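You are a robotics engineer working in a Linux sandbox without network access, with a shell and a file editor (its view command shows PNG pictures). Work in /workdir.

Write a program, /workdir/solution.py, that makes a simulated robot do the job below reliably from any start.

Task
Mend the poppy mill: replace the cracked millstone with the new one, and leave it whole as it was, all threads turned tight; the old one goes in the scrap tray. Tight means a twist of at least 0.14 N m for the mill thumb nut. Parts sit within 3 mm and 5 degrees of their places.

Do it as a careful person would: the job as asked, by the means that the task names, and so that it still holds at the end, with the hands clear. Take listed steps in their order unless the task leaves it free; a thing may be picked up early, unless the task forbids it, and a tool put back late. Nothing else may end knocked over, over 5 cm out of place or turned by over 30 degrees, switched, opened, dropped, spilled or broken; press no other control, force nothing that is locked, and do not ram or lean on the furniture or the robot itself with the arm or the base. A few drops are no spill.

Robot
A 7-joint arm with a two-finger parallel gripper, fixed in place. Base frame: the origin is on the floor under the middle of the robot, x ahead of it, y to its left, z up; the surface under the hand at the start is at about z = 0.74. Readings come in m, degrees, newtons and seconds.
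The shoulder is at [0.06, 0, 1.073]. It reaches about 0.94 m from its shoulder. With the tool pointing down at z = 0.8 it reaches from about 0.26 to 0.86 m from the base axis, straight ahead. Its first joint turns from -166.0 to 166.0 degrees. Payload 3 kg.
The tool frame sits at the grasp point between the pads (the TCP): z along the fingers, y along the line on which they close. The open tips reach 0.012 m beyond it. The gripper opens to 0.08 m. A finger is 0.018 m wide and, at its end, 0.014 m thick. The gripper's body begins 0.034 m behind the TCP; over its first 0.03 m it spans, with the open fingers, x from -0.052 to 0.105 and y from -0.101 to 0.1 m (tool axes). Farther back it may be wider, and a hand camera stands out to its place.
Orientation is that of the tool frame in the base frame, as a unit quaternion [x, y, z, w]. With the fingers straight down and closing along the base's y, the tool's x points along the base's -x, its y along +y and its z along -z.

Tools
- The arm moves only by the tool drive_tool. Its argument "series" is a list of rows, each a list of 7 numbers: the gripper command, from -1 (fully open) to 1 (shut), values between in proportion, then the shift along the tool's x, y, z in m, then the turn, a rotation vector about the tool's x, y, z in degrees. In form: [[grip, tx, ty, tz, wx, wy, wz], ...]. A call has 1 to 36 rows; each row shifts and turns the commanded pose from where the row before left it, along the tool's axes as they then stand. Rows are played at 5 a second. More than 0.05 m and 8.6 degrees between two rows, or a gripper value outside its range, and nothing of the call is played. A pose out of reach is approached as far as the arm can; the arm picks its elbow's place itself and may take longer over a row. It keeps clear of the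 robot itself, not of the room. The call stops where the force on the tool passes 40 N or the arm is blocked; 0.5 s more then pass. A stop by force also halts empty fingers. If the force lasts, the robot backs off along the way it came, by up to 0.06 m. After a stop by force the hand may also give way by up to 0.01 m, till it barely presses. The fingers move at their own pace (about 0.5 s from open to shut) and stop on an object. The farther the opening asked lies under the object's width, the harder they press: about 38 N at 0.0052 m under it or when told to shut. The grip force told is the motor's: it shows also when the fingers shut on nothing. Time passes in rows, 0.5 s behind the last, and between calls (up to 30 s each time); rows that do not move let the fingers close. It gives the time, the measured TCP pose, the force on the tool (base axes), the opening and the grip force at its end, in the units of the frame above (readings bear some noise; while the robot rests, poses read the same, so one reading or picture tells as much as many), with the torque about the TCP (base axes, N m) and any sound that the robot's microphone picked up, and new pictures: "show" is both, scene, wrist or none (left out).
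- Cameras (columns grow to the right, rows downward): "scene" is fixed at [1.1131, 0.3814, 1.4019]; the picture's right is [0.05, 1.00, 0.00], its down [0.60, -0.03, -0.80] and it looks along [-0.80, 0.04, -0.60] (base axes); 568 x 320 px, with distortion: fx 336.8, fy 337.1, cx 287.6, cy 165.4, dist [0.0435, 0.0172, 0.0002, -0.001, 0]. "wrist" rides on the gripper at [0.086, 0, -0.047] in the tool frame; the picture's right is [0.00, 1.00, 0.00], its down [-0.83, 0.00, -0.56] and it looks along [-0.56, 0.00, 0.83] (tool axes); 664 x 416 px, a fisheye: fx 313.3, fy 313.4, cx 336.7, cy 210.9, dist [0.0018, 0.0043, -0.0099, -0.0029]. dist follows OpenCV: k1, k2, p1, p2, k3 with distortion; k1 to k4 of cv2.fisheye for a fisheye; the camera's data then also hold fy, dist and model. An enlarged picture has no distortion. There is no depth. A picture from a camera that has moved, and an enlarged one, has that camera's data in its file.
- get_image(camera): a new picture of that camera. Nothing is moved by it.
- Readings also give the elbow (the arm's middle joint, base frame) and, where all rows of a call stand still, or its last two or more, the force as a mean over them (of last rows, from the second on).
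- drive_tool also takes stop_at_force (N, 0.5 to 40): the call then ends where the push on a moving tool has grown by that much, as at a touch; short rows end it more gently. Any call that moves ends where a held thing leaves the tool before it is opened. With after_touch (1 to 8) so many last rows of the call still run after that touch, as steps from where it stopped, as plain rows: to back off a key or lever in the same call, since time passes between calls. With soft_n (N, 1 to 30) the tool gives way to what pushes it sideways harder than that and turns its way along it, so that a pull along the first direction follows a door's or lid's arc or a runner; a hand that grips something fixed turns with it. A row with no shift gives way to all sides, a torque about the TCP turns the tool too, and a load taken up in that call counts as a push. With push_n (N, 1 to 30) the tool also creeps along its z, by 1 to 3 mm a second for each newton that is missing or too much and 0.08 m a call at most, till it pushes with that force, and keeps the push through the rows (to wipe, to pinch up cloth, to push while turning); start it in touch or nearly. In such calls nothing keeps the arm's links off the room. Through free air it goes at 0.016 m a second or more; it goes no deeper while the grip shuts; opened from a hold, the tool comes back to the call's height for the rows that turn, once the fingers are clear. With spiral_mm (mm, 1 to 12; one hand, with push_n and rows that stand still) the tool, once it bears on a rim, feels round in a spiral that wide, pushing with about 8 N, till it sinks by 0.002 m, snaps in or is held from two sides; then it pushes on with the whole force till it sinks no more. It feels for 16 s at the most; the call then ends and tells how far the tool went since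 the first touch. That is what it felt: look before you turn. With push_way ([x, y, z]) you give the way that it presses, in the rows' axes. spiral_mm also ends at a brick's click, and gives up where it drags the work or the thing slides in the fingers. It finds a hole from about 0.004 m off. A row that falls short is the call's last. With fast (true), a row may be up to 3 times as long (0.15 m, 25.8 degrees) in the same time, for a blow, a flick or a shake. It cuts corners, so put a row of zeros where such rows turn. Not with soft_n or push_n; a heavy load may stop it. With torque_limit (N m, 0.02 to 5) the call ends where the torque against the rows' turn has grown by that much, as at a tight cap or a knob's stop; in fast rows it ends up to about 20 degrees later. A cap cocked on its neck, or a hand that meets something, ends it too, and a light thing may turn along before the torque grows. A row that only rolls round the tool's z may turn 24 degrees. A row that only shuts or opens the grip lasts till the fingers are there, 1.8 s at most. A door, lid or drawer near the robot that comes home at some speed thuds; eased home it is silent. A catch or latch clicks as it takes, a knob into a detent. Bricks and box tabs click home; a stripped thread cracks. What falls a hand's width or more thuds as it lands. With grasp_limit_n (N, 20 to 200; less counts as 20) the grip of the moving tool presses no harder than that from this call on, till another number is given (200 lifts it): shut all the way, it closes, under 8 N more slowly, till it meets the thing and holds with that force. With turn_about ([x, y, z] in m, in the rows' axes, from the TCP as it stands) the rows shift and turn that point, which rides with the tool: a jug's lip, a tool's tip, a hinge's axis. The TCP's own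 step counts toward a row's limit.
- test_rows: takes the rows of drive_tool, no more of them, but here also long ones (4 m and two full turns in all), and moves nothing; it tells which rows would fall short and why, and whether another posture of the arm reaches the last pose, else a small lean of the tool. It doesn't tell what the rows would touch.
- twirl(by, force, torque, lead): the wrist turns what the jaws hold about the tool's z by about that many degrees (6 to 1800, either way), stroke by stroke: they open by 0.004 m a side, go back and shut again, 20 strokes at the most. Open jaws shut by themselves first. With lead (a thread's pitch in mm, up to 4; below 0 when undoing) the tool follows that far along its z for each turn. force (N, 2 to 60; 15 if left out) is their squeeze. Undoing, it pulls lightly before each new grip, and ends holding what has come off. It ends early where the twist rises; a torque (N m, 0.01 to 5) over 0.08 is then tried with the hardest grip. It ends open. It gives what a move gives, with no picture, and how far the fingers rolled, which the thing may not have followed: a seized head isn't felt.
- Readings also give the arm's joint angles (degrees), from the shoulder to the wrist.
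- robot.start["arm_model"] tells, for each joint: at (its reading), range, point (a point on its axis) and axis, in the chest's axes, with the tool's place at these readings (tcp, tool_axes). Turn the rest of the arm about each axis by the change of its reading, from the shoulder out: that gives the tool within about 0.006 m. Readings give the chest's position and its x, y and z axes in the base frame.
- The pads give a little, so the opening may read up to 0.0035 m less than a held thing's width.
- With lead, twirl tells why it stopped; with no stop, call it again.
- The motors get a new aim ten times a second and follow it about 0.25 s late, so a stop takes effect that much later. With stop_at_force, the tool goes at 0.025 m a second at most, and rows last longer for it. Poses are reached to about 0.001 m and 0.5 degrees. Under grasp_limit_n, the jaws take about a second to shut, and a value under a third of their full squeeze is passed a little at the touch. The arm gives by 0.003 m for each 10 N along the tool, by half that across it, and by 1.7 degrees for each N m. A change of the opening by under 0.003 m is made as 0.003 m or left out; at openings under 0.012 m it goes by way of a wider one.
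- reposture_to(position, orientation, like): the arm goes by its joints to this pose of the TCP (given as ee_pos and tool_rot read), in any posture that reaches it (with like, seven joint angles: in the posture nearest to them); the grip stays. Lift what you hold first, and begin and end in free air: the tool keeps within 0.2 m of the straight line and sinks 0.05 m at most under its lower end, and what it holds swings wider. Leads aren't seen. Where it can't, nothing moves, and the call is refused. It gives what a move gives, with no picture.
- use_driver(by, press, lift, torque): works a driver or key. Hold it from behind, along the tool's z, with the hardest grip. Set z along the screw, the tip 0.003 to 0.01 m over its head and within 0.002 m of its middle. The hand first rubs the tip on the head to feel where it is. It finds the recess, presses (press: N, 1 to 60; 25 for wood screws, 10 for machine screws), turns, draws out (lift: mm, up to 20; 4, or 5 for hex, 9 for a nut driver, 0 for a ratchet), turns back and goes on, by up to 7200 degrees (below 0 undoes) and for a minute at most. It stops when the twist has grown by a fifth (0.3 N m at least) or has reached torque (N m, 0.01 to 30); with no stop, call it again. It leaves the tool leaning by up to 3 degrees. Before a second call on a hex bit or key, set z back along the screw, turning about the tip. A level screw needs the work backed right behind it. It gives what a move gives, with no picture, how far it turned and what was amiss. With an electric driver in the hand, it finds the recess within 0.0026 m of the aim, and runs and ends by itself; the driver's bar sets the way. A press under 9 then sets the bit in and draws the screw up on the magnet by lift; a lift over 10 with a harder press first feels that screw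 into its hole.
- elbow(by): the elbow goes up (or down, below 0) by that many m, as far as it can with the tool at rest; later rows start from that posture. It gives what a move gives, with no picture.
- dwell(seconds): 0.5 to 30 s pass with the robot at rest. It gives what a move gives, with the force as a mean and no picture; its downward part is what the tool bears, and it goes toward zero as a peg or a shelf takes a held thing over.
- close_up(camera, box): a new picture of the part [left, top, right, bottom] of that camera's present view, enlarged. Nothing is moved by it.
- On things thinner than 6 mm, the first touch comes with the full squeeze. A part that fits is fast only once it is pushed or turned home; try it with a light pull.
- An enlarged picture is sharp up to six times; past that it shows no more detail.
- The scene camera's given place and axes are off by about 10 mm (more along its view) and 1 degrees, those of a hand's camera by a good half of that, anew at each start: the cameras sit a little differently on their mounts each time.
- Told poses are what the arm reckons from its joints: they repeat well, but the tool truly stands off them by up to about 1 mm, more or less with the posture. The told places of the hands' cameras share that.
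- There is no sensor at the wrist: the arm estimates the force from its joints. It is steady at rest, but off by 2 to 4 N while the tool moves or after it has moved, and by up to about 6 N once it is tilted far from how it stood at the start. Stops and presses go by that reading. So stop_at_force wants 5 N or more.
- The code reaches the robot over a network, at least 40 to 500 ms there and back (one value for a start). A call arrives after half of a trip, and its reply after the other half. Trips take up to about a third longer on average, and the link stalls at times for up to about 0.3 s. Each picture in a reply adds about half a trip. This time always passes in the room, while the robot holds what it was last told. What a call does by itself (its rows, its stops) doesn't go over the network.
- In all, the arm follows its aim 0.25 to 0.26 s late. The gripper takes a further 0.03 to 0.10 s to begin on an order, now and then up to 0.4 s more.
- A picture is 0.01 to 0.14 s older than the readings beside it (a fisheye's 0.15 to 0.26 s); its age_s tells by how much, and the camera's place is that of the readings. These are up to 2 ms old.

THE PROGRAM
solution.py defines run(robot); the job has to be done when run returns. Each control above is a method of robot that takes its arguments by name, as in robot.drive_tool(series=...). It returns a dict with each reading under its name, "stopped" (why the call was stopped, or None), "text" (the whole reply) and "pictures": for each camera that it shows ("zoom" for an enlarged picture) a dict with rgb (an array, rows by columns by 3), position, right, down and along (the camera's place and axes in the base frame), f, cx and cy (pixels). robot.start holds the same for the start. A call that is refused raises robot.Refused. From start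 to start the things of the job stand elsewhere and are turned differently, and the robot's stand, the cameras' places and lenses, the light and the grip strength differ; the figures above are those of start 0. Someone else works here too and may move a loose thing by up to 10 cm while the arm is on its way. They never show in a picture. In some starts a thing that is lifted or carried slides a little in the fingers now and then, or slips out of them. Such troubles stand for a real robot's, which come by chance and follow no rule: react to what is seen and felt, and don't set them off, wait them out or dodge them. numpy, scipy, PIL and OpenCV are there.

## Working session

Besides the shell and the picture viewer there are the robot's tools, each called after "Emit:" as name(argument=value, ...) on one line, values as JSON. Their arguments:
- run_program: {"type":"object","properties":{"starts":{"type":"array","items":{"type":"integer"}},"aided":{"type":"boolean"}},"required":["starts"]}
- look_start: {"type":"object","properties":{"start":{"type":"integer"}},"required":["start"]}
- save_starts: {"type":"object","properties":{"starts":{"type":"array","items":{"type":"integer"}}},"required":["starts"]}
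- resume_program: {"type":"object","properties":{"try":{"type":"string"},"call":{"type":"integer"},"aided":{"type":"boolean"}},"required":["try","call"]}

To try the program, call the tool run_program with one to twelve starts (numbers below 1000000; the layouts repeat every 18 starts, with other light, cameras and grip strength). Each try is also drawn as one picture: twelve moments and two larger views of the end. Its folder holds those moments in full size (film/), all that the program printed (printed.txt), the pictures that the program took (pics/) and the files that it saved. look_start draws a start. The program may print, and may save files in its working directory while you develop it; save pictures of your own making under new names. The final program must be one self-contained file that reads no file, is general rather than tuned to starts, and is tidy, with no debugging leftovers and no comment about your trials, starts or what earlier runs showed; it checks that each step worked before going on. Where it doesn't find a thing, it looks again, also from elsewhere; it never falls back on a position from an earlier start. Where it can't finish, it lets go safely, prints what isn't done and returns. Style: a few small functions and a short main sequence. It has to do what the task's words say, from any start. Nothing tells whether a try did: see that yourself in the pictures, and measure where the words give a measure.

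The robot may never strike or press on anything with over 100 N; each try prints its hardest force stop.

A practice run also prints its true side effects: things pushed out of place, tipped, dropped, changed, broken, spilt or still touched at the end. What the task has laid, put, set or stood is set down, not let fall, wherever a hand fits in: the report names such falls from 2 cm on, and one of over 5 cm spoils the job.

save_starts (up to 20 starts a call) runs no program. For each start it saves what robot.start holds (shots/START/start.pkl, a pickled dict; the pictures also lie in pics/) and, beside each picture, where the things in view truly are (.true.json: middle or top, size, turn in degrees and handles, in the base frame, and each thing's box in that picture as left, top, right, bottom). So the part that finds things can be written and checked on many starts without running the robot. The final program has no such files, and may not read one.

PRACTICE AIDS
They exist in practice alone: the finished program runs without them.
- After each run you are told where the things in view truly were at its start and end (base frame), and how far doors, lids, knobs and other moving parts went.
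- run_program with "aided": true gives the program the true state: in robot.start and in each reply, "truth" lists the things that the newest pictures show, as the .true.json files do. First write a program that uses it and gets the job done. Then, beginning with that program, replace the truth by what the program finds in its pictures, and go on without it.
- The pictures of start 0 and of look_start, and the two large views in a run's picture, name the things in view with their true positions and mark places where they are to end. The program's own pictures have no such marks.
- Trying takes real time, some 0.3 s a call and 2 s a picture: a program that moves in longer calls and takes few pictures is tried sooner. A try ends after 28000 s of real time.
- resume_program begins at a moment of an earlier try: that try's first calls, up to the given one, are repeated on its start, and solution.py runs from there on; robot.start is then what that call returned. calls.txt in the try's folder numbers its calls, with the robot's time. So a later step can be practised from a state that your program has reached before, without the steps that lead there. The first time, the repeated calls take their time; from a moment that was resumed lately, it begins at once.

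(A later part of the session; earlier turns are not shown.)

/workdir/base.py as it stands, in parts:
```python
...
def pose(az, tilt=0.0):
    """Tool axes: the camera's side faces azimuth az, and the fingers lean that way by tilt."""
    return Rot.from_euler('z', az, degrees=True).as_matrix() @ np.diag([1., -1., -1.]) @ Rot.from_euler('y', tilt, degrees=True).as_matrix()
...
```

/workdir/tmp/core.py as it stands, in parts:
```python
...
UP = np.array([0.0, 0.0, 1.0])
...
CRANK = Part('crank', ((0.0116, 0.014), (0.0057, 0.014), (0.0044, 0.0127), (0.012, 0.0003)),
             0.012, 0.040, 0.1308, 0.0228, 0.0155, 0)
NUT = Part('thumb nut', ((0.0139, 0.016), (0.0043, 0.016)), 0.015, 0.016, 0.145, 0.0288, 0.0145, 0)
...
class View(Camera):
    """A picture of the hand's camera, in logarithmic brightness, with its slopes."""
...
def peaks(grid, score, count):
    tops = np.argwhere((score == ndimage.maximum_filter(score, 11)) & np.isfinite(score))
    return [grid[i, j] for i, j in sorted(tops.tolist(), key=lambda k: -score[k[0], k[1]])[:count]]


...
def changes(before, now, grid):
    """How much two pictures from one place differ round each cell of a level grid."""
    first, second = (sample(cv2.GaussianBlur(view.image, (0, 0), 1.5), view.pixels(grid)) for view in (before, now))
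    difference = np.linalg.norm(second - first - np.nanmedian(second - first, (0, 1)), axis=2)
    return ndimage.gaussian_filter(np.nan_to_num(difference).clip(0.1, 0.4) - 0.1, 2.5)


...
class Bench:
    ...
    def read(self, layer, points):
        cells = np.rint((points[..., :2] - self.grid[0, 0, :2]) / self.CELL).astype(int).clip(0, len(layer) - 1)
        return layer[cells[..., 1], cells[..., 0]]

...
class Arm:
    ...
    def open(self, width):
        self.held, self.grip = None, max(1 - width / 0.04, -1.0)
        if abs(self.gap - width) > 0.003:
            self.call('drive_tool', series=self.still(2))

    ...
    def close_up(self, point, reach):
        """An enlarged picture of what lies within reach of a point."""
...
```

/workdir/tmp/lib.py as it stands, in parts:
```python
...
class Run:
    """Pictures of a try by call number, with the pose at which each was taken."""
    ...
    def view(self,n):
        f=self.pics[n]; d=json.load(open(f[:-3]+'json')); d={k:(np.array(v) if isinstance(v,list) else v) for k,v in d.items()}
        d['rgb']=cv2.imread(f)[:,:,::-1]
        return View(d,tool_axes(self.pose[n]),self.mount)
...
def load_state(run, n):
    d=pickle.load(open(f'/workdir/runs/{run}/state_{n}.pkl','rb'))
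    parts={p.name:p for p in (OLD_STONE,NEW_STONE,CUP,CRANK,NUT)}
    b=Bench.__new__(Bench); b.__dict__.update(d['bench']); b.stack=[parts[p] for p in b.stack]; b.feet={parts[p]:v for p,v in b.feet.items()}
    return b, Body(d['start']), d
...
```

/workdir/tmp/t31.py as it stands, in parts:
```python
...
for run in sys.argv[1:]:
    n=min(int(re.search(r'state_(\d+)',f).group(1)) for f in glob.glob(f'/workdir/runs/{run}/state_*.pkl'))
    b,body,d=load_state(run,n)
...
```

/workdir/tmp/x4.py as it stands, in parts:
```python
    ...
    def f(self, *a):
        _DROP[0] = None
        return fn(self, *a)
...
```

```bash
cd /workdir; cat src/z_dev.py; cat tmp/x4.py; cat tmp/lib.py; cat tmp/t45.py; cat tmp/rec.sh; ls runs
```

```text
# ================================================================ DEV ONLY
import time as _time, traceback as _tb, pickle as _pk
_LOG = open('log.txt', 'w')
_N = [0]
_TRUTH = {}


def _log(*a):
    _LOG.write(' '.join(str(x) for x in a) + '\n'); _LOG.flush()


def _f(v, n=4):
    return np.round(np.asarray(v, float), n).tolist()


class _Proxy:
    def __init__(self, robot):
        self._r, self.start, self.Refused = robot, robot.start, robot.Refused

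    def __getattr__(self, name):
        fn = getattr(self._r, name)

        def call(**kw):
            _N[0] += 1
            brief = {k: (len(v) if k == 'series' else (_f(v, 2) if isinstance(v, list) else v)) for k, v in kw.items()}
            try:
                r = fn(**kw)
            except Exception as e:
                _log(f'#{_N[0]} {name} {brief} RAISED {e}')
                raise
            if 'ee_pos' in r and name not in ('get_image', 'close_up'):
                t = Rotation.from_quat(r['tool_rot']).as_matrix()
                h = np.degrees(np.arctan2(t[0, 1], -t[1, 1]))
                l = np.degrees(np.arctan2(t[:, 2] @ level(h), -t[2, 2]))
                _log(f"#{_N[0]} t{r.get('clock')} {name} {brief} p{_f(r['ee_pos'])} h{h:.1f} l{l:.1f} gap{r['finger_gap']} G{r['finger_force']} F{_f(r['wrist_force'],1)} T{_f(r['wrist_torque'],2)} q{_f(r['joint angles'],0)}", ('STOP ' + r['stopped']) if r.get('stopped') else '')
                if name == 'twirl' or 'spiral_mm' in kw or 'sound' in r['text'] or 'heard' in r['text'] or 'torque_limit' in kw:
                    _log('   TEXT', ' | '.join(l for l in r['text'].splitlines() if not l.startswith(('clock','ee_pos','tool_rot','wrist_','finger_gap','joint','elbow','chest')))[:700], r.get('sound', ''))
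            else:
                _log(f'#{_N[0]} {name} {brief}')
            if r.get('truth'):
                _TRUTH['now'] = r['truth']
            return r
        return call


def _wrap(owner, name, show):
    fn = owner[name] if isinstance(owner, dict) else getattr(owner, name)

    def wrapped_fn(*a, **k):
        t0 = _time.process_time()
        try:
            out = fn(*a, **k)
        except Exception as e:
            _log(f'  !! {name} raised {type(e).__name__}: {e}')
            raise
        s = show(out, *a, **k)
        if s:
            _log(f'  -- {name} {s} [{_time.process_time() - t0:.1f}s]')
        return out
    if isinstance(owner, dict):
        owner[name] = wrapped_fn
    else:
        setattr(owner, name, wrapped_fn)


def _dump(job, name):
    b = dict(job.bench.__dict__)
    b['stack'] = [p.name for p in b['stack']]
    b['feet'] = {p.name: v for p, v in b['feet'].items()}
    st = job.arm.robot.start
    start = {k: v for k, v in st.items() if k != 'pictures'}
    start['pictures'] = {'wrist': st['pictures']['wrist']}
    _pk.dump(dict(bench=b, start=start, mount=job.arm.mount, grip=job.arm.grip, heading=job.arm.pose[3],
                  lookouts=[(l.pose, l.joints, l.view.data, l.view.tool) for l in job.lookouts],
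                  job={k: v for k, v in job.__dict__.items() if k not in ('arm', 'bench', 'lookouts')}), open(name, 'wb'))


def _load(robot, name):
    d = _pk.load(open(name, 'rb'))
    parts = {p.name: p for p in (OLD_STONE, NEW_STONE, CUP, CRANK, NUT)}
    now, robot.start = robot.start, d['start']
    job = Job(robot)
    job.__dict__.update(d['job'])
    job.bench = Bench.__new__(Bench)
    job.bench.__dict__.update(d['bench'])
    job.bench.stack = [parts[p] for p in job.bench.stack]
    job.bench.feet = {parts[p]: v for p, v in job.bench.feet.items()}
    job.arm.mount[:], job.arm.grip = d['mount'], d['grip']
    job.lookouts = [Lookout(p, q, View(data, tool, job.arm.mount)) for p, q, data, tool in d['lookouts']]
    job.arm.note(robot.dwell(seconds=0.5), d['heading'])
    return job


def _enter(owner, name):
    fn = getattr(owner, name)

    def wrapped_fn(self, *a, **k):
        _log(f'>> {name}', *[_f(x, 3) if isinstance(x, np.ndarray) else getattr(x, 'name', x) for x in a])
        if name in ('transfer', 'finish') and a[0] <= 1:
            _dump(self, f'state_{_N[0]}.pkl')
        return fn(self, *a, **k)
    setattr(owner, name, wrapped_fn)


_wrap(globals(), 'locate', lambda o, view, rings, centre, reach, *a, **k: f'n{len(rings)} r{max(rings)[0]} near{_f(centre)} reach{reach} -> {_f(o.foot)} ax{_f(np.degrees(o.turn.apply(UP)[:2]),1)} share {o.share:.2f}')
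_wrap(globals(), 'locate_fallen', lambda o, view, part, near: f'{part.name} near{_f(near,3)} -> {_f(o.foot,3)} tilt {tilt_of(o):.0f} az {heading_of(o.turn.apply(UP)):.0f} share {o.share:.2f}')
_wrap(globals(), 'calibrate', lambda o, *a: f'{_f(o[0])} mount {_f(o[1])}')
_wrap(globals(), 'crank_heading', lambda o, *a: f'{o}')
_wrap(globals(), 'find_scrap_tray', lambda o, *a: f'{None if o is None else _f(o)}')
for _m in DEV_ENTER:
    if hasattr(Job, _m):
        _enter(Job, _m)
STEPS = tuple((n, getattr(Job, f.__name__), *a) for n, f, *a in STEPS)
_run = run
_ROBOT = [None]
_init = Trouble.__init__


def _trouble(self, *a):
    _init(self, *a)
    _log('  !! TROUBLE', a)
    if 'slipped' in a[0]:
        _ROBOT[0].dwell(seconds=2)
        for cam in ('scene', 'wrist'):
            r = _ROBOT[0].get_image(camera=cam)
            for t in r.get('truth') or []:
                _log('     truth', {k: v for k, v in t.items() if k not in ('box', 'size')}) if t['name'] in a[0].replace('seed', 'brass seed').replace('crank ', 'mill crank ').replace('thumb', 'mill thumb') else None


Trouble.__init__ = _trouble


def run(robot):
    try:
        _ROBOT[0] = _Proxy(robot)
        _run(_ROBOT[0])
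    except Exception:
        _log(_tb.format_exc())
        print('EXC', _tb.format_exc().strip().splitlines()[-1])
    _log('END')


_DROP = [None]
_RNG = [None]
_ask, _pick = Arm.ask, Job.pick
_SEEN = set()


def _ask2(self, control, **a):
    if control == 'drive_tool' and self.held and _DROP[0] is not None and 'push_n' not in a:
        rows = a['series']
        for k, row in enumerate(rows):
            _DROP[0] -= np.linalg.norm(row[1:4])
            if _DROP[0] < 0:
                _DROP[0] = None
                g = max(1 - (self.held.width + 0.008) / 0.04, -1)
                a['series'] = (rows[:k] + [[g, *r[1:]] for r in (rows[k:] + self.still(3))[:3]])[-36:]
                _log('  !! INDUCED', self.held.name)
                _ask(self, control, **a)
                _ask(self, 'drive_tool', series=[[g, *(self.tool.T @ [0, 0, 0.02]).tolist(), 0, 0, 0]] * 2)
                r = _ask(self, 'drive_tool', series=self.still(2))
                return r
    return _ask(self, control, **a)


def _pick2(self, part, goal):
    if _RNG[0] is None:
        _RNG[0] = np.random.default_rng(int(abs(self.bench.mill[0]) * 1e7))
    _DROP[0] = None
    if (part, goal) not in _SEEN and _RNG[0].random() < PROB:
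        _DROP[0] = _RNG[0].uniform(0.04, 0.28)
    _SEEN.add((part, goal))
    return _pick(self, part, goal)


def _no_drop(name):
    fn = getattr(Job, name)

    def f(self, *a):
        _DROP[0] = None
        return fn(self, *a)
    setattr(Job, name, f)


for _n in ('see_held', 'recover'):
    _no_drop(_n)
Arm.ask, Job.pick = _ask2, _pick2
PROB = 0.7
import sys, glob, pickle, time
exec(''.join(open(f).read() for f in sorted(glob.glob('/workdir/src/[a-y]_*.py'))))
np.set_printoptions(precision=2, suppress=True, linewidth=200)
def data(i): return pickle.load(open(f'/workdir/runs/007_start{i}/data.pkl','rb'))
def truths(D): return {t['name']:t for n in ('o0','o1','o2','o3') for t in D[n]['truth']}
def draw(view, points, mount=None, size=480):
    im = view.data['rgb'][:,:,::-1].copy()
    for u in view.pixels(points, mount):
        if abs(u).max()<5000: cv2.circle(im,(int(u[0]*16),int(u[1]*16)),20,(0,0,255),-1,cv2.LINE_AA,4)
    c=np.zeros((size,size,3),np.uint8); s=size/max(im.shape[:2]); im=cv2.resize(im,None,fx=s,fy=s,interpolation=cv2.INTER_AREA); c[:im.shape[0],:im.shape[1]]=im[:size,:size]; return c
def sheet(ims, cols):
    ims=list(ims)
    while len(ims)%cols: ims.append(np.zeros_like(ims[0]))
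    cv2.imwrite('/workdir/tmp/a.png',np.vstack([np.hstack(ims[i:i+cols]) for i in range(0,len(ims),cols)]))
import json, re, os
class Run:
    """Pictures of a try by call number, with the pose at which each was taken."""
    def __init__(self, name):
        self.dir=f'/workdir/runs/{name}'
        files=sorted(f for f in glob.glob(self.dir+'/pics/*.png') if not os.path.basename(f).startswith('000'))
        self.pics={}; self.pose={}; self.loc={}; pose=None; k=0; n=0; self.mount=np.zeros(6); self.gap={}; gap=None
        for l in open(self.dir+'/log.txt'):
            m=re.match(r'#(\d+)',l)
            if m:
                n=int(m.group(1))
                p=re.search(r' p\[([^\]]*)\] h(\S+) l(\S+) gap(\S+)',l)
                if p: pose=np.array([*map(float,p.group(1).split(',')),float(p.group(2)),float(p.group(3))]); gap=float(p.group(4))
                elif ('close_up' in l or 'get_image' in l) and k<len(files): self.pics[n]=files[k]; k+=1
                self.pose[n]=pose; self.gap[n]=gap
            elif '-- calibrate' in l:
                a=re.findall(r'\[([^\]]*)\]',l); self.mill=np.array(eval(a[0])); self.mount=np.array(eval(a[1]))
            elif '-- locate' in l:
                a=re.findall(r'\[([^\]]*)\]',l)
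                self.loc.setdefault(n,[]).append(dict(n=int(re.search(r' n(\d+)',l).group(1)),r=float(re.search(r' r([\d.]+)',l).group(1)),near=np.array(eval(a[0])),foot=np.array(eval(a[1])),share=float(re.search(r'share (\S+)',l).group(1)),reach=float(re.search(r'reach(\S+)',l).group(1))))
    def view(self,n):
        f=self.pics[n]; d=json.load(open(f[:-3]+'json')); d={k:(np.array(v) if isinstance(v,list) else v) for k,v in d.items()}
        d['rgb']=cv2.imread(f)[:,:,::-1]
        return View(d,tool_axes(self.pose[n]),self.mount)
def crop(view, centre, reach, points=None, size=420, gain=1.0):
    im=np.clip(255*(view.data['rgb'][:,:,::-1]/255.)**(1/gain),0,255).astype(np.uint8)
    c=view.pixels(np.asarray(centre)); h=reach/view.pixel_size(np.asarray(centre)); s=size/2/h
    M=np.array([[s,0,size/2-s*c[0]],[0,s,size/2-s*c[1]]]); out=cv2.warpAffine(im,M,(size,size),flags=cv2.INTER_LINEAR)
    if points is not None:
        for u in view.pixels(points)*s+M[:,2]:
            if abs(u).max()<5000: cv2.circle(out,(int(u[0]*16),int(u[1]*16)),14,(0,0,255),-1,cv2.LINE_AA,4)
    return out
def load_state(run, n):
    d=pickle.load(open(f'/workdir/runs/{run}/state_{n}.pkl','rb'))
    parts={p.name:p for p in (OLD_STONE,NEW_STONE,CUP,CRANK,NUT)}
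    b=Bench.__new__(Bench); b.__dict__.update(d['bench']); b.stack=[parts[p] for p in b.stack]; b.feet={parts[p]:v for p,v in b.feet.items()}
    return b, Body(d['start']), d
class FakeArm: pass
def fake_job(run, n, pose, joints):
    b,body,d=load_state(run,n)
    job=Job.__new__(Job); job.__dict__.update(d['job']); job.bench=b
    job.arm=FakeArm(); job.arm.body=body; job.arm.pose=np.array(pose,float); job.arm.joints=np.array(joints,float)
    return job
def explain(job, poses, label=''):
    body=job.arm.body; route=np.array([[job.arm.pose,*poses]]); q=np.radians(job.arm.joints)[None]
    for leg in range(route.shape[1]-1):
        worst=(1,); miss=0
        for p in steps_between(route[:,leg],route[:,leg+1],0.03):
            q,off,balls=body.follow(q,p); g=body.gaps(balls,p,job.bench)[0][:,:-1]; miss=max(miss,off[0])
            if g.min()<worst[0]: worst=(g.min(),*np.unravel_index(g.argmin(),g.shape))
        print(f'  {label} leg{leg} to {route[0,leg+1].round(2)} q{np.degrees(q[0]).round().astype(int)} miss {miss:.4f} gap {worst[0]:.3f} ball {worst[1]} post {worst[2]}')
exec(open('/workdir/tmp/lib.py').read())
ims=[]
for spec in sys.argv[1:]:
    run,calls=spec.split(':'); r=Run(run); log=open(r.dir+'/log.txt').read()
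    for n in map(int,calls.split(',')):
        m=re.search(rf'#{n} close_up.*\n.*locate_fallen (.*) near(\[[^\]]*\]) -> (\[[^\]]*\])',log)
        part={p.name:p for p in LUMPS}[m.group(1)]; near=np.array(eval(m.group(2))); v=r.view(n)
        s=locate_fallen(v,part,near)
        im=crop(v,s.foot+s.turn.apply([0.03*(part is CRANK),0,part.height/2]),0.06 if part is not NUT else 0.03,s.foot+edges_of(v,part,s.foot,s.turn)[0][::2],size=380)
        cv2.putText(im,f'{run[-2:]} {n} t{tilt_of(s):.0f} {s.share:.2f} px{v.pixel_size(s.foot)*1e3:.2f} g{v.grain:.4f}',(5,15),0,0.5,(255,255,255)); ims.append(im)
sheet(ims,4)
#!/bin/bash
# recovery story: drops, truth, best fallen sightings, stand-ups, troubles
for r in "$@"; do echo "== $r"; awk '/^#/{split($1,a,"#"); n=a[2]} /^#.* p\[/ && !/dwell/{match($0,/p\[[^]]*\] h[^ ]* l[^ ]*/); last=substr($0,RSTART,RLENGTH)} /INDUCED|TROUBLE|RAISED|Error/{print n, $0, last} /truth/{if($0!=pt)print; pt=$0} /locate_fallen/{ if ($(NF-1)>0.45) print n, $0} />> stand_up/{print n,$1,$2,$3} /passed|40 N|blocked/{print}' /workdir/runs/$r/log.txt | sed -E "s/'//g; s/, /,/g; s/  -- locate_fallen/ LF/; s/  !! //; s/name: |centre: |,foot_top.*| \[[0-9.]+s\]//g" | uniq | cut -c1-190; done
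002_start0
003_start0
004_start0
005_start0
006_start10
007_start0
007_start1
007_start10
007_start11
007_start2
007_start3
007_start4
007_start5
007_start6
007_start7
007_start8
007_start9
008_start0
009_start0
009_start1
010_start2
010_start3
010_start4
010_start5
011_start6
011_start7
011_start8
011_start9
012_start8
013_start8
014_start12
014_start13
015_start12
015_start14
015_start15
016_start16
016_start17
016_start18
016_start19
016_start20
016_start21
016_start22
016_start23
016_start24
016_start25
016_start26
016_start27
017_start16
017_start19
017_start21
017_start23
017_start24
017_start27
018_start21
019_start21
020_start21
021_start0
021_start1
021_start2
021_start3
```

```bash
cd /workdir; sed -i "s/elif '-- locate' in l:/elif '-- locate ' in l:/" tmp/lib.py; time python tmp/t45.py 021_start0:88,89,91,144 021_start1:122 021_start2:115,432 021_start3:109,123,124,163,197; tmp/rec.sh 021_start0 021_start1 021_start2 021_start3 | head -150
```

```text
== 021_start0
68 INDUCED thumb nut p[0.2592,0.4573,0.9303] h116.4 l-0.5
71 TROUBLE (the thumb nut slipped out of the fingers,) p[0.1549,0.4779,0.9025] h128.3 l-0.7
     truth {mill thumb nut,[0.113,0.526,0.748],yaw: 28.0,tilt: 180
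88  LF thumb nut near[0.114,0.522,0.75] -> [0.113,0.521,0.742] tilt 9 az 95 share 0.59
89  LF thumb nut near[0.289,0.532,0.75] -> [0.29,0.524,0.744] tilt 24 az -127 share 0.52
91  LF thumb nut near[0.834,0.672,0.75] -> [0.855,0.697,0.756] tilt 100 az -69 share 0.52
92 >> stand_up thumb
113  LF thumb nut near[0.434,0.372,0.75] -> [0.435,0.37,0.74] tilt 2 az -43 share 0.60
114  LF thumb nut near[0.289,0.532,0.75] -> [0.29,0.525,0.744] tilt 27 az -123 share 0.48
115  LF thumb nut near[0.839,0.567,0.75] -> [0.812,0.539,0.756] tilt 99 az 120 share 0.51
117  LF thumb nut near[0.439,0.367,0.74] -> [0.433,0.369,0.742] tilt 8 az 9 share 0.64
117 >> stand_up thumb
140  LF thumb nut near[0.439,0.367,0.75] -> [0.439,0.365,0.743] tilt 8 az 36 share 0.62
141  LF thumb nut near[0.289,0.532,0.75] -> [0.29,0.524,0.744] tilt 29 az -136 share 0.50
142  LF thumb nut near[0.839,0.567,0.75] -> [0.811,0.538,0.756] tilt 99 az 120 share 0.54
144  LF thumb nut near[0.439,0.367,0.74] -> [0.439,0.365,0.743] tilt 8 az 26 share 0.65
#158 t416.9 drive_tool {series: 2} p[0.4435,0.3669,0.7521] h-168.2 l0.0 gap0.0285 G38.3 F[-0.5,-0.3,0.9] T[0.04,-0.03,0.06] q[45.0,32.0,-1.0,128.0,1.0,19.0,31.0] STOP stopped in row 1: the f
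182 INDUCED crank p[0.2592,0.457,0.931] h177.8 l-0.2
   TEXT finger_force: 0.0 | heard: thud,thud | stops so far: 1,the hardest at 40 N 
185 TROUBLE (the crank slipped out of the fingers,) p[0.1724,0.4741,0.9723] h-152.1 l-0.2
     truth {mill crank,[0.362,0.323,0.752],yaw: 94.0,tilt: 87
202  LF crank near[0.369,0.332,0.75] -> [0.383,0.294,0.752] tilt 86 az -175 share 0.87
206 >> stand_up crank
207 TROUBLE (the arm has no free way there,) p[0.2025,0.3179,1.219] h-113.9 l14.9
220  LF crank near[0.369,0.327,0.75] -> [0.383,0.294,0.752] tilt 86 az -175 share 0.88
224 >> stand_up crank
225 TROUBLE (the arm has no free way there,) p[0.2025,0.318,1.2193] h-113.7 l15.0
238  LF crank near[0.369,0.327,0.75] -> [0.383,0.294,0.752] tilt 86 az -175 share 0.89
241  LF crank near[0.839,0.562,0.75] -> [0.78,0.522,0.75] tilt 78 az -59 share 0.47
242 >> stand_up crank
243 TROUBLE (the arm has no free way there,) p[0.2026,0.318,1.2188] h-113.9 l14.9
256  LF crank near[0.369,0.327,0.75] -> [0.383,0.294,0.752] tilt 86 az -175 share 0.88
260 >> stand_up crank
261 TROUBLE (the arm has no free way there,) p[0.2019,0.3183,1.2193] h-114.1 l14.9
274  LF crank near[0.369,0.322,0.75] -> [0.383,0.294,0.752] tilt 86 az -175 share 0.89
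278 >> stand_up crank
279 TROUBLE (the arm has no free way there,) p[0.2024,0.318,1.2193] h-113.9 l14.9
== 021_start1
102 INDUCED thumb nut p[0.362,0.5037,0.9304] h-171.1 l0.3
105 TROUBLE (the thumb nut slipped out of the fingers,) p[0.2923,0.4952,0.9432] h-171.2 l0.0
     truth {mill thumb nut,[0.194,0.503,0.748],yaw: 65.0,tilt: 0
122  LF thumb nut near[0.198,0.499,0.75] -> [0.192,0.502,0.74] tilt 4 az 32 share 0.61
123  LF thumb nut near[0.403,0.574,0.75] -> [0.401,0.565,0.74] tilt 9 az 82 share 0.46
#141 t482.9 drive_tool {series: 19,stop_at_force: 6} p[0.1527,0.4785,0.7561] h-156.0 l0.1 gap0.0289 G31.4 F[1.4,0.0,-1.2] T[0.06,0.25,-0.16] q[81.0,28.0,-2.0,137.0,3.0,15.0,53.0] STOP stoppe
158 INDUCED crank p[0.3628,0.5042,0.9325] h154.2 l0.0
   TEXT finger_force: 0.2 | heard: thud | stops so far: 1,the hardest at 40 N 
161 TROUBLE (the crank slipped out of the fingers,) p[0.1958,0.4849,0.8633] h-129.9 l-0.1
     truth {mill crank,[0.195,0.458,0.76],yaw: 70.0,tilt: 0
178  LF crank near[0.198,0.479,0.75] -> [0.184,0.428,0.741] tilt 1 az 154 share 0.69
182  LF crank near[0.196,0.485,0.74] -> [0.184,0.428,0.741] tilt 1 az 155 share 0.69
225 INDUCED seed cup p[0.3618,0.5046,0.9444] h-36.3 l50.0
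   TEXT finger_force: 0.1 | heard: thud,thud | stops so far: 1,the hardest at 40 N 
228 TROUBLE (the seed cup slipped out of the fingers,) p[0.3011,0.4502,0.9521] h-27.2 l49.9
     truth {brass seed cup,[0.033,0.179,0.063],yaw: -151.0,tilt: 0
267 TROUBLE (the seed cup is not found,) p[0.108,0.4383,1.2206] h-96.4 l15.4
300 TROUBLE (the seed cup is not found,) p[0.1118,0.4376,1.2202] h-96.7 l15.1
333 TROUBLE (the seed cup is not found,) p[0.1091,0.4374,1.2204] h-96.5 l15.0
366 TROUBLE (the seed cup is not found,) p[0.1093,0.4382,1.2204] h-96.5 l14.9
399 TROUBLE (the seed cup is not found,) p[0.1126,0.4377,1.2202] h-96.9 l14.9
== 021_start2
91 INDUCED crank p[0.2814,0.5095,0.9314] h-172.7 l0.1
94 TROUBLE (the crank slipped out of the fingers,) p[0.1702,0.4629,0.941] h-71.4 l0.3
     truth {mill crank,[0.221,0.403,0.76],yaw: 124.0,tilt: 0
111  LF crank near[0.222,0.41,0.75] -> [0.238,0.379,0.739] tilt 5 az -90 share 0.71
115  LF crank near[0.17,0.463,0.74] -> [0.206,0.529,0.755] tilt 94 az -171 share 0.57
149 INDUCED seed cup p[0.2826,0.5104,0.866] h-156.1 l49.7
152 TROUBLE (the seed cup slipped out of the fingers,) p[0.2826,0.5105,0.973] h-156.1 l49.7
     truth {brass seed cup,[0.282,0.509,0.853],yaw: 14.0,tilt: 0
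200 INDUCED cracked millstone p[0.2811,0.5097,0.9545] h-60.1 l50.2
203 TROUBLE (the cracked millstone slipped out of the fingers,) p[0.3728,0.4975,0.9618] h-45.1 l50.0
     truth {cracked millstone,[0.555,0.554,0.774],yaw: 59.0,tilt: 20
235  LF cracked millstone near[0.572,0.56,0.75] -> [0.563,0.555,0.753] tilt 19 az 166 share 0.77
236 >> stand_up cracked
260  LF cracked millstone near[0.562,0.415,0.75] -> [0.562,0.416,0.739] tilt 1 az 18 share 0.70
264  LF cracked millstone near[0.562,0.415,0.74] -> [0.561,0.415,0.74] tilt 0 az -121 share 0.79
349 INDUCED crank p[0.1281,0.4445,0.8102] h-154.9 l-0.0
352 TROUBLE (the crank slipped out of the fingers,) p[0.211,0.4807,0.9721] h-43.8 l0.3
     truth {mill crank,[0.184,0.464,0.76],yaw: -83.0,tilt: 0
369  LF crank near[0.192,0.475,0.75] -> [0.18,0.496,0.741] tilt 1 az -60 share 0.76
370  LF crank near[0.097,0.565,0.75] -> [0.125,0.557,0.753] tilt 87 az -176 share 0.51
375 TROUBLE (the arm has no free way there,) p[0.2168,0.3785,1.2201] h-112.3 l14.8
388  LF crank near[0.187,0.49,0.75] -> [0.18,0.496,0.741] tilt 1 az -60 share 0.75
389  LF crank near[0.097,0.565,0.75] -> [0.125,0.555,0.75] tilt 82 az -175 share 0.49
392  LF crank near[0.18,0.496,0.741] -> [0.221,0.439,0.752] tilt 95 az -171 share 0.52
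395 TROUBLE (the arm has no free way there,) p[0.2169,0.3786,1.2196] h-112.5 l14.8
408  LF crank near[0.187,0.49,0.75] -> [0.18,0.496,0.74] tilt 1 az -55 share 0.73
409  LF crank near[0.097,0.565,0.75] -> [0.125,0.556,0.753] tilt 87 az -176 share 0.51
412  LF crank near[0.18,0.496,0.741] -> [0.221,0.439,0.752] tilt 95 az -171 share 0.52
415 TROUBLE (the arm has no free way there,) p[0.2168,0.379,1.2195] h-112.2 l14.9
428  LF crank near[0.187,0.49,0.75] -> [0.18,0.496,0.741] tilt 1 az -61 share 0.76
429  LF crank near[0.097,0.565,0.75] -> [0.126,0.556,0.752] tilt 82 az -175 share 0.48
432  LF crank near[0.18,0.496,0.74] -> [0.201,0.562,0.753] tilt 94 az -171 share 0.58
435 TROUBLE (the arm has no free way there,) p[0.217,0.379,1.2201] h-112.4 l15.0
448  LF crank near[0.187,0.485,0.75] -> [0.18,0.496,0.74] tilt 1 az -63 share 0.76
449  LF crank near[0.097,0.565,0.75] -> [0.125,0.556,0.753] tilt 87 az -176 share 0.50
452  LF crank near[0.18,0.496,0.741] -> [0.221,0.439,0.753] tilt 95 az -171 share 0.52
455 TROUBLE (the arm has no free way there,) p[0.2171,0.3794,1.2199] h-112.5 l15.1
== 021_start3
69 INDUCED thumb nut p[0.6006,0.2001,0.931] h60.1 l-0.3
72 TROUBLE (the thumb nut slipped out of the fingers,) p[0.5872,0.0843,0.9328] h-7.1 l0.1
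     truth {mill thumb nut,[0.591,0.116,0.778],yaw: -57.0,tilt: 0
89  LF thumb nut near[0.606,0.115,0.75] -> [0.608,0.116,0.743] tilt 23 az 180 share 0.53
93  LF thumb nut near[0.587,0.084,0.74] -> [0.604,0.114,0.743] tilt 8 az 145 share 0.54
93 >> stand_up thumb
94 TROUBLE (the arm has no free way there,) p[0.4657,0.1457,1.2184] h-160.5 l15.0
107  LF thumb nut near[0.606,0.115,0.75] -> [0.605,0.115,0.741] tilt 7 az -172 share 0.51
109  LF thumb nut near[0.131,0.47,0.75] -> [0.107,0.452,0.755] tilt 90 az -137 share 0.70
115  LF thumb nut near[0.606,0.12,0.75] -> [0.603,0.124,0.741] tilt 8 az -167 share 0.56
123  LF thumb nut near[0.606,0.11,0.75] -> [0.609,0.106,0.741] tilt 7 az 127 share 0.60
124  LF thumb nut near[0.696,0.18,0.75] -> [0.724,0.161,0.754] tilt 86 az 67 share 0.54
125  LF thumb nut near[0.136,0.475,0.75] -> [0.142,0.493,0.755] tilt 90 az 36 share 0.49
130 TROUBLE (the arm has no free way there,) p[0.4653,0.1456,1.2184] h-160.1 l15.1
143  LF thumb nut near[0.606,0.115,0.75] -> [0.604,0.115,0.741] tilt 6 az -174 share 0.51
147  LF thumb nut near[0.609,0.106,0.741] -> [0.605,0.114,0.743] tilt 11 az 165 share 0.59
147 >> stand_up thumb
148 TROUBLE (the arm has no free way there,) p[0.4655,0.1457,1.2186] h-160.3 l15.0
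161  LF thumb nut near[0.606,0.115,0.75] -> [0.605,0.114,0.743] tilt 11 az 163 share 0.56
163  LF thumb nut near[0.121,0.46,0.75] -> [0.093,0.439,0.755] tilt 90 az 43 share 0.72
164  LF thumb nut near[0.176,0.515,0.75] -> [0.142,0.505,0.755] tilt 90 az 51 share 0.58
165 >> stand_up thumb
166 TROUBLE (the arm has no free way there,) p[0.4654,0.1457,1.2183] h-160.5 l14.8
179  LF thumb nut near[0.606,0.115,0.75] -> [0.605,0.116,0.741] tilt 6 az -172 share 0.50
181  LF thumb nut near[0.126,0.465,0.75] -> [0.106,0.452,0.754] tilt 84 az -133 share 0.64
187  LF thumb nut near[0.611,0.12,0.75] -> [0.604,0.124,0.741] tilt 7 az -164 share 0.56
195  LF thumb nut near[0.606,0.11,0.75] -> [0.608,0.107,0.742] tilt 8 az 129 share 0.60
196  LF thumb nut near[0.696,0.18,0.75] -> [0.723,0.161,0.754] tilt 86 az 67 share 0.56
197  LF thumb nut near[0.656,0.775,0.75] -> [0.635,0.809,0.755] tilt 93 az -36 share 0.57
198  LF thumb nut near[0.126,0.465,0.75] -> [0.146,0.493,0.755] tilt 90 az -143 share 0.65
199 >> stand_up thumb
200 TROUBLE (the arm has no free way there,) p[0.3708,0.2975,1.2197] h-136.0 l14.8
real	0m19.433s
user	0m35.130s
sys	0m0.358s
```

View /workdir/tmp/a.png

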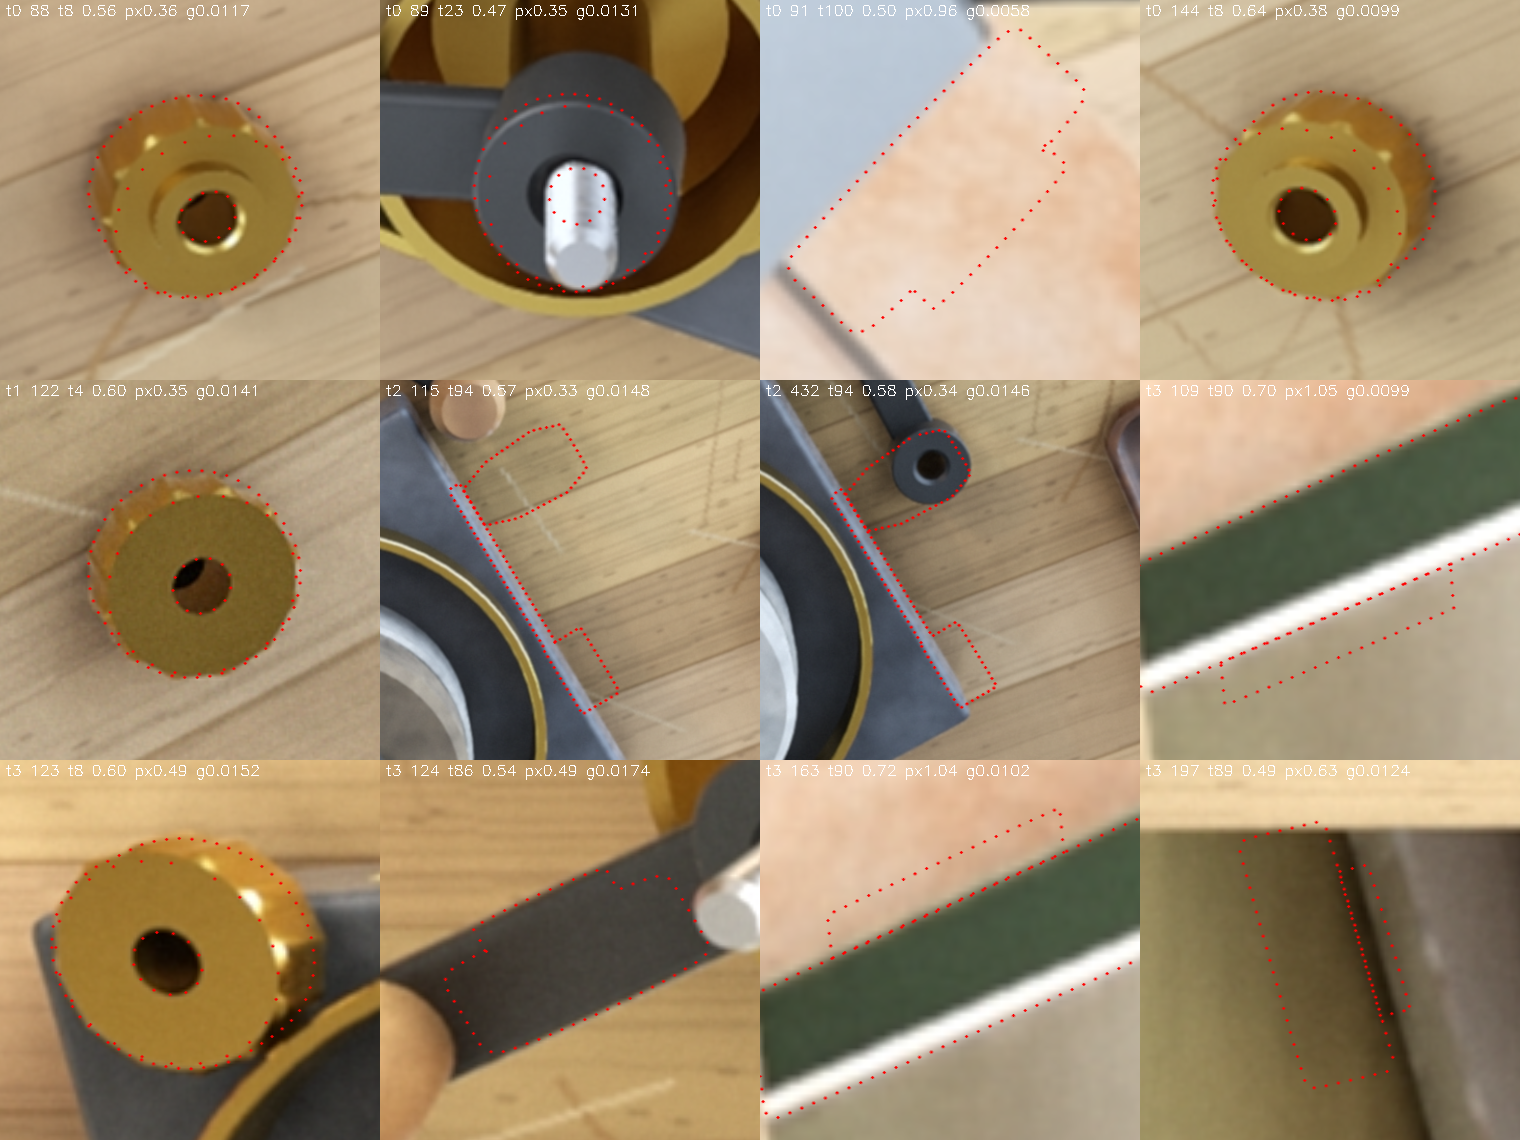

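```bash
cd /workdir; cat tmp/t43.py; ls runs/021_start*/*.pkl; grep -n -A1 "#141 " runs/021_start1/log.txt | cut -c1-600; grep -c "40 N" runs/01[5-7]*/log.txt | grep -v ":0"; 
cat > tmp/t46.py <<'E'
exec(open('/workdir/tmp/lib.py').read())
# change maps: value at peaks
ims=[]
for run,state,part in (('021_start0',None,NUT),('021_start3',None,NUT),('021_start2',None,CRANK)):
    r=Run(run); states=sorted(int(f.split('_')[-1][:-4]) for f in glob.glob(r.dir+'/state_*.pkl'))
    log=open(r.dir+'/log.txt').read()
    ns=[int(m) for m in re.findall(r'#(\d+) get_image.*\n#\d+ close_up.*\n.*locate_fallen',log)][:5]
    for n in ns:
        b,body,d=load_state(run,max(s for s in states if s<n))
        now=r.view(n)
        p,q,data,tool=min(d['lookouts'],key=lambda l:np.linalg.norm(l[0][:3]-r.pose[n][:3]))
        before=View(data,tool,d['mount'])
        grid=b.grid+0.01*UP
        c=changes(before,now,grid)*b.read(b.top,grid)
        sp=peaks(grid,np.where(c>0.002,c,-np.inf),6)
        print(run,n,(r.pose[n]-p).round(4),[(s[:2].round(2).tolist(),round(float(b.read(c,s)),3)) for s in sp])
E
python tmp/t46.py
```

```text
exec(open('/workdir/tmp/lib.py').read())
parts={p.name:p for p in (NEW_STONE,CUP,CRANK,NUT)}
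D=pickle.load(open('/workdir/runs/018_start21/fallen.pkl','rb'))
r=Run('017_start27')
S=[(parts[n],t['centre'],t['tilt'],[View(*v) for v in views[1:]]) for n,t,views in D]+[(CUP,[0.311,0.409,0.767],90,[r.view(134),r.view(141),r.view(180)])]
rng=np.random.default_rng(0)
for part,c,tilt,views in S:
    for v in views:
        t0=time.time(); near=np.array(c)+rng.uniform(-.012,.012,3)
        s=locate_fallen(v,part,near); u=s.turn.apply(UP)
        cl=np.vstack(lumps_of(part)); mid=s.foot+s.turn.apply((cl.min(0)+cl.max(0))/2)
        print(part.name,tilt,'-> tilt %.0f az %.0f share %.2f err'%(np.degrees(np.arccos(u[2])),np.degrees(np.arctan2(u[1],u[0])),s.share),((mid-c)*1e3).round(1),'%.1fs'%(time.time()-t0))
    print('   others:',[(p.name,round(float(locate_fallen(views[0],p,np.array(c)).share),2)) for p in parts.values() if p is not part])
runs/021_start0/state_169.pkl
runs/021_start0/state_188.pkl
runs/021_start0/state_28.pkl
runs/021_start0/state_74.pkl
runs/021_start1/state_108.pkl
runs/021_start1/state_144.pkl
runs/021_start1/state_164.pkl
runs/021_start1/state_210.pkl
runs/021_start1/state_231.pkl
runs/021_start1/state_29.pkl
runs/021_start2/state_136.pkl
runs/021_start2/state_155.pkl
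runs/021_start2/state_186.pkl
runs/021_start2/state_206.pkl
runs/021_start2/state_28.pkl
runs/021_start2/state_292.pkl
runs/021_start2/state_316.pkl
runs/021_start2/state_338.pkl
runs/021_start2/state_355.pkl
runs/021_start2/state_75.pkl
runs/021_start2/state_97.pkl
runs/021_start3/state_30.pkl
runs/021_start3/state_75.pkl
202:#141 t482.9 drive_tool {'series': 19, 'stop_at_force': 6} p[0.1527, 0.4785, 0.7561] h-156.0 l0.1 gap0.0289 G31.4 F[1.4, 0.0, -1.2] T[0.06, 0.25, -0.16] q[81.0, 28.0, -2.0, 137.0, 3.0, 15.0, 53.0] STOP stopped in row 16: the force on the tool passed its limit at 40 N (the readings are from after the stop); the commanded pose is now the measured one
203->> let_go thumb nut
021_start0 87 [-0.   -0.   -0.   -0.17  0.02] [([0.29, 0.52], 0.219), ([0.11, 0.52], 0.217), ([0.84, 0.58], 0.151), ([0.83, 0.67], 0.131), ([0.02, 0.94], 0.098), ([0.69, 0.46], 0.093)]
021_start0 112 [ 0.   -0.    0.    0.03  0.02] [([0.43, 0.37], 0.218), ([0.29, 0.52], 0.216), ([0.84, 0.57], 0.197), ([0.01, 0.94], 0.189), ([0.71, 0.64], 0.152), ([0.67, 0.6], 0.142)]
021_start0 139 [-0.    0.    0.    0.03  0.02] [([0.44, 0.37], 0.225), ([0.29, 0.52], 0.219), ([0.84, 0.57], 0.204), ([0.71, 0.64], 0.16), ([0.02, 0.94], 0.156), ([0.67, 0.6], 0.155)]
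021_start0 201 [ 0.   -0.   -0.    0.03 -0.08] [([0.37, 0.33], 0.269), ([0.29, 0.51], 0.253), ([0.42, 0.36], 0.243), ([0.02, 0.94], 0.177), ([0.84, 0.57], 0.159), ([0.71, 0.64], 0.11)]
021_start0 219 [ 0.   -0.    0.    0.23  0.02] [([0.37, 0.33], 0.269), ([0.29, 0.51], 0.254), ([0.42, 0.36], 0.243), ([0.84, 0.57], 0.206), ([0.03, 0.96], 0.19), ([0.71, 0.64], 0.161)]
021_start3 88 [ 0.    0.   -0.   -0.2  -0.02] [([0.61, 0.11], 0.238), ([0.67, 0.22], 0.232), ([1.12, -0.07], 0.193), ([0.13, 0.46], 0.174), ([0.93, -0.08], 0.139), ([0.72, 0.54], 0.126)]
021_start3 106 [-0.    0.   -0.    0.1  -0.32] [([0.61, 0.11], 0.238), ([0.67, 0.22], 0.236), ([1.1, -0.09], 0.207), ([0.73, 0.55], 0.19), ([0.13, 0.47], 0.187), ([0.83, 0.62], 0.164)]
021_start3 114 [  0.    -0.     0.   360.02   0.21] [([0.67, 0.28], 0.249), ([1.08, 0.37], 0.243), ([0.61, 0.12], 0.228), ([1.04, 0.3], 0.113), ([0.43, 0.02], 0.111), ([0.4, 0.39], 0.076)]
021_start3 122 [ 0.    0.   -0.    0.18  0.05] [([0.7, 0.18], 0.243), ([0.61, 0.11], 0.234), ([0.66, 0.77], 0.171), ([0.14, 0.47], 0.146), ([0.16, 0.3], 0.067), ([0.57, 0.24], 0.059)]
021_start3 142 [ 0.    0.    0.    0.   -0.02] [([0.61, 0.12], 0.241), ([0.67, 0.22], 0.228), ([1.13, -0.06], 0.222), ([0.73, 0.55], 0.179), ([0.83, 0.62], 0.172), ([0.93, -0.07], 0.15)]
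021_start2 110 [-0.    0.    0.    0.3   0.08] [([0.23, 0.39], 0.277), ([0.47, 0.45], 0.23), ([0.32, 0.57], 0.223), ([0.08, 0.99], 0.081), ([-0.18, 1.04], 0.077), ([0.01, 0.92], 0.045)]
021_start2 223 [ 0.    0.   -0.   -0.1  -0.12] [([0.29, 0.53], 0.3), ([0.52, 0.56], 0.299), ([0.43, 0.55], 0.298), ([0.11, 0.44], 0.266), ([0.47, 0.45], 0.225), ([0.74, 0.5], 0.215)]
021_start2 231 [-0.   -0.   -0.    0.04  0.03] [([0.31, 0.52], 0.3), ([0.43, 0.55], 0.297), ([0.59, 0.57], 0.297), ([0.51, 0.56], 0.296), ([0.12, 0.44], 0.26), ([0.74, 0.5], 0.233)]
021_start2 259 [-0.    0.    0.    0.3  -0.12] [([0.29, 0.53], 0.3), ([0.57, 0.42], 0.3), ([0.43, 0.55], 0.297), ([0.11, 0.44], 0.27), ([0.56, 0.52], 0.23), ([0.74, 0.5], 0.203)]
021_start2 368 [-0.   -0.    0.    0.   -0.12] [([0.29, 0.51], 0.296), ([0.04, 0.56], 0.295), ([0.73, 0.56], 0.293), ([0.19, 0.46], 0.284), ([0.63, 0.52], 0.282), ([0.66, 0.52], 0.281)]
```

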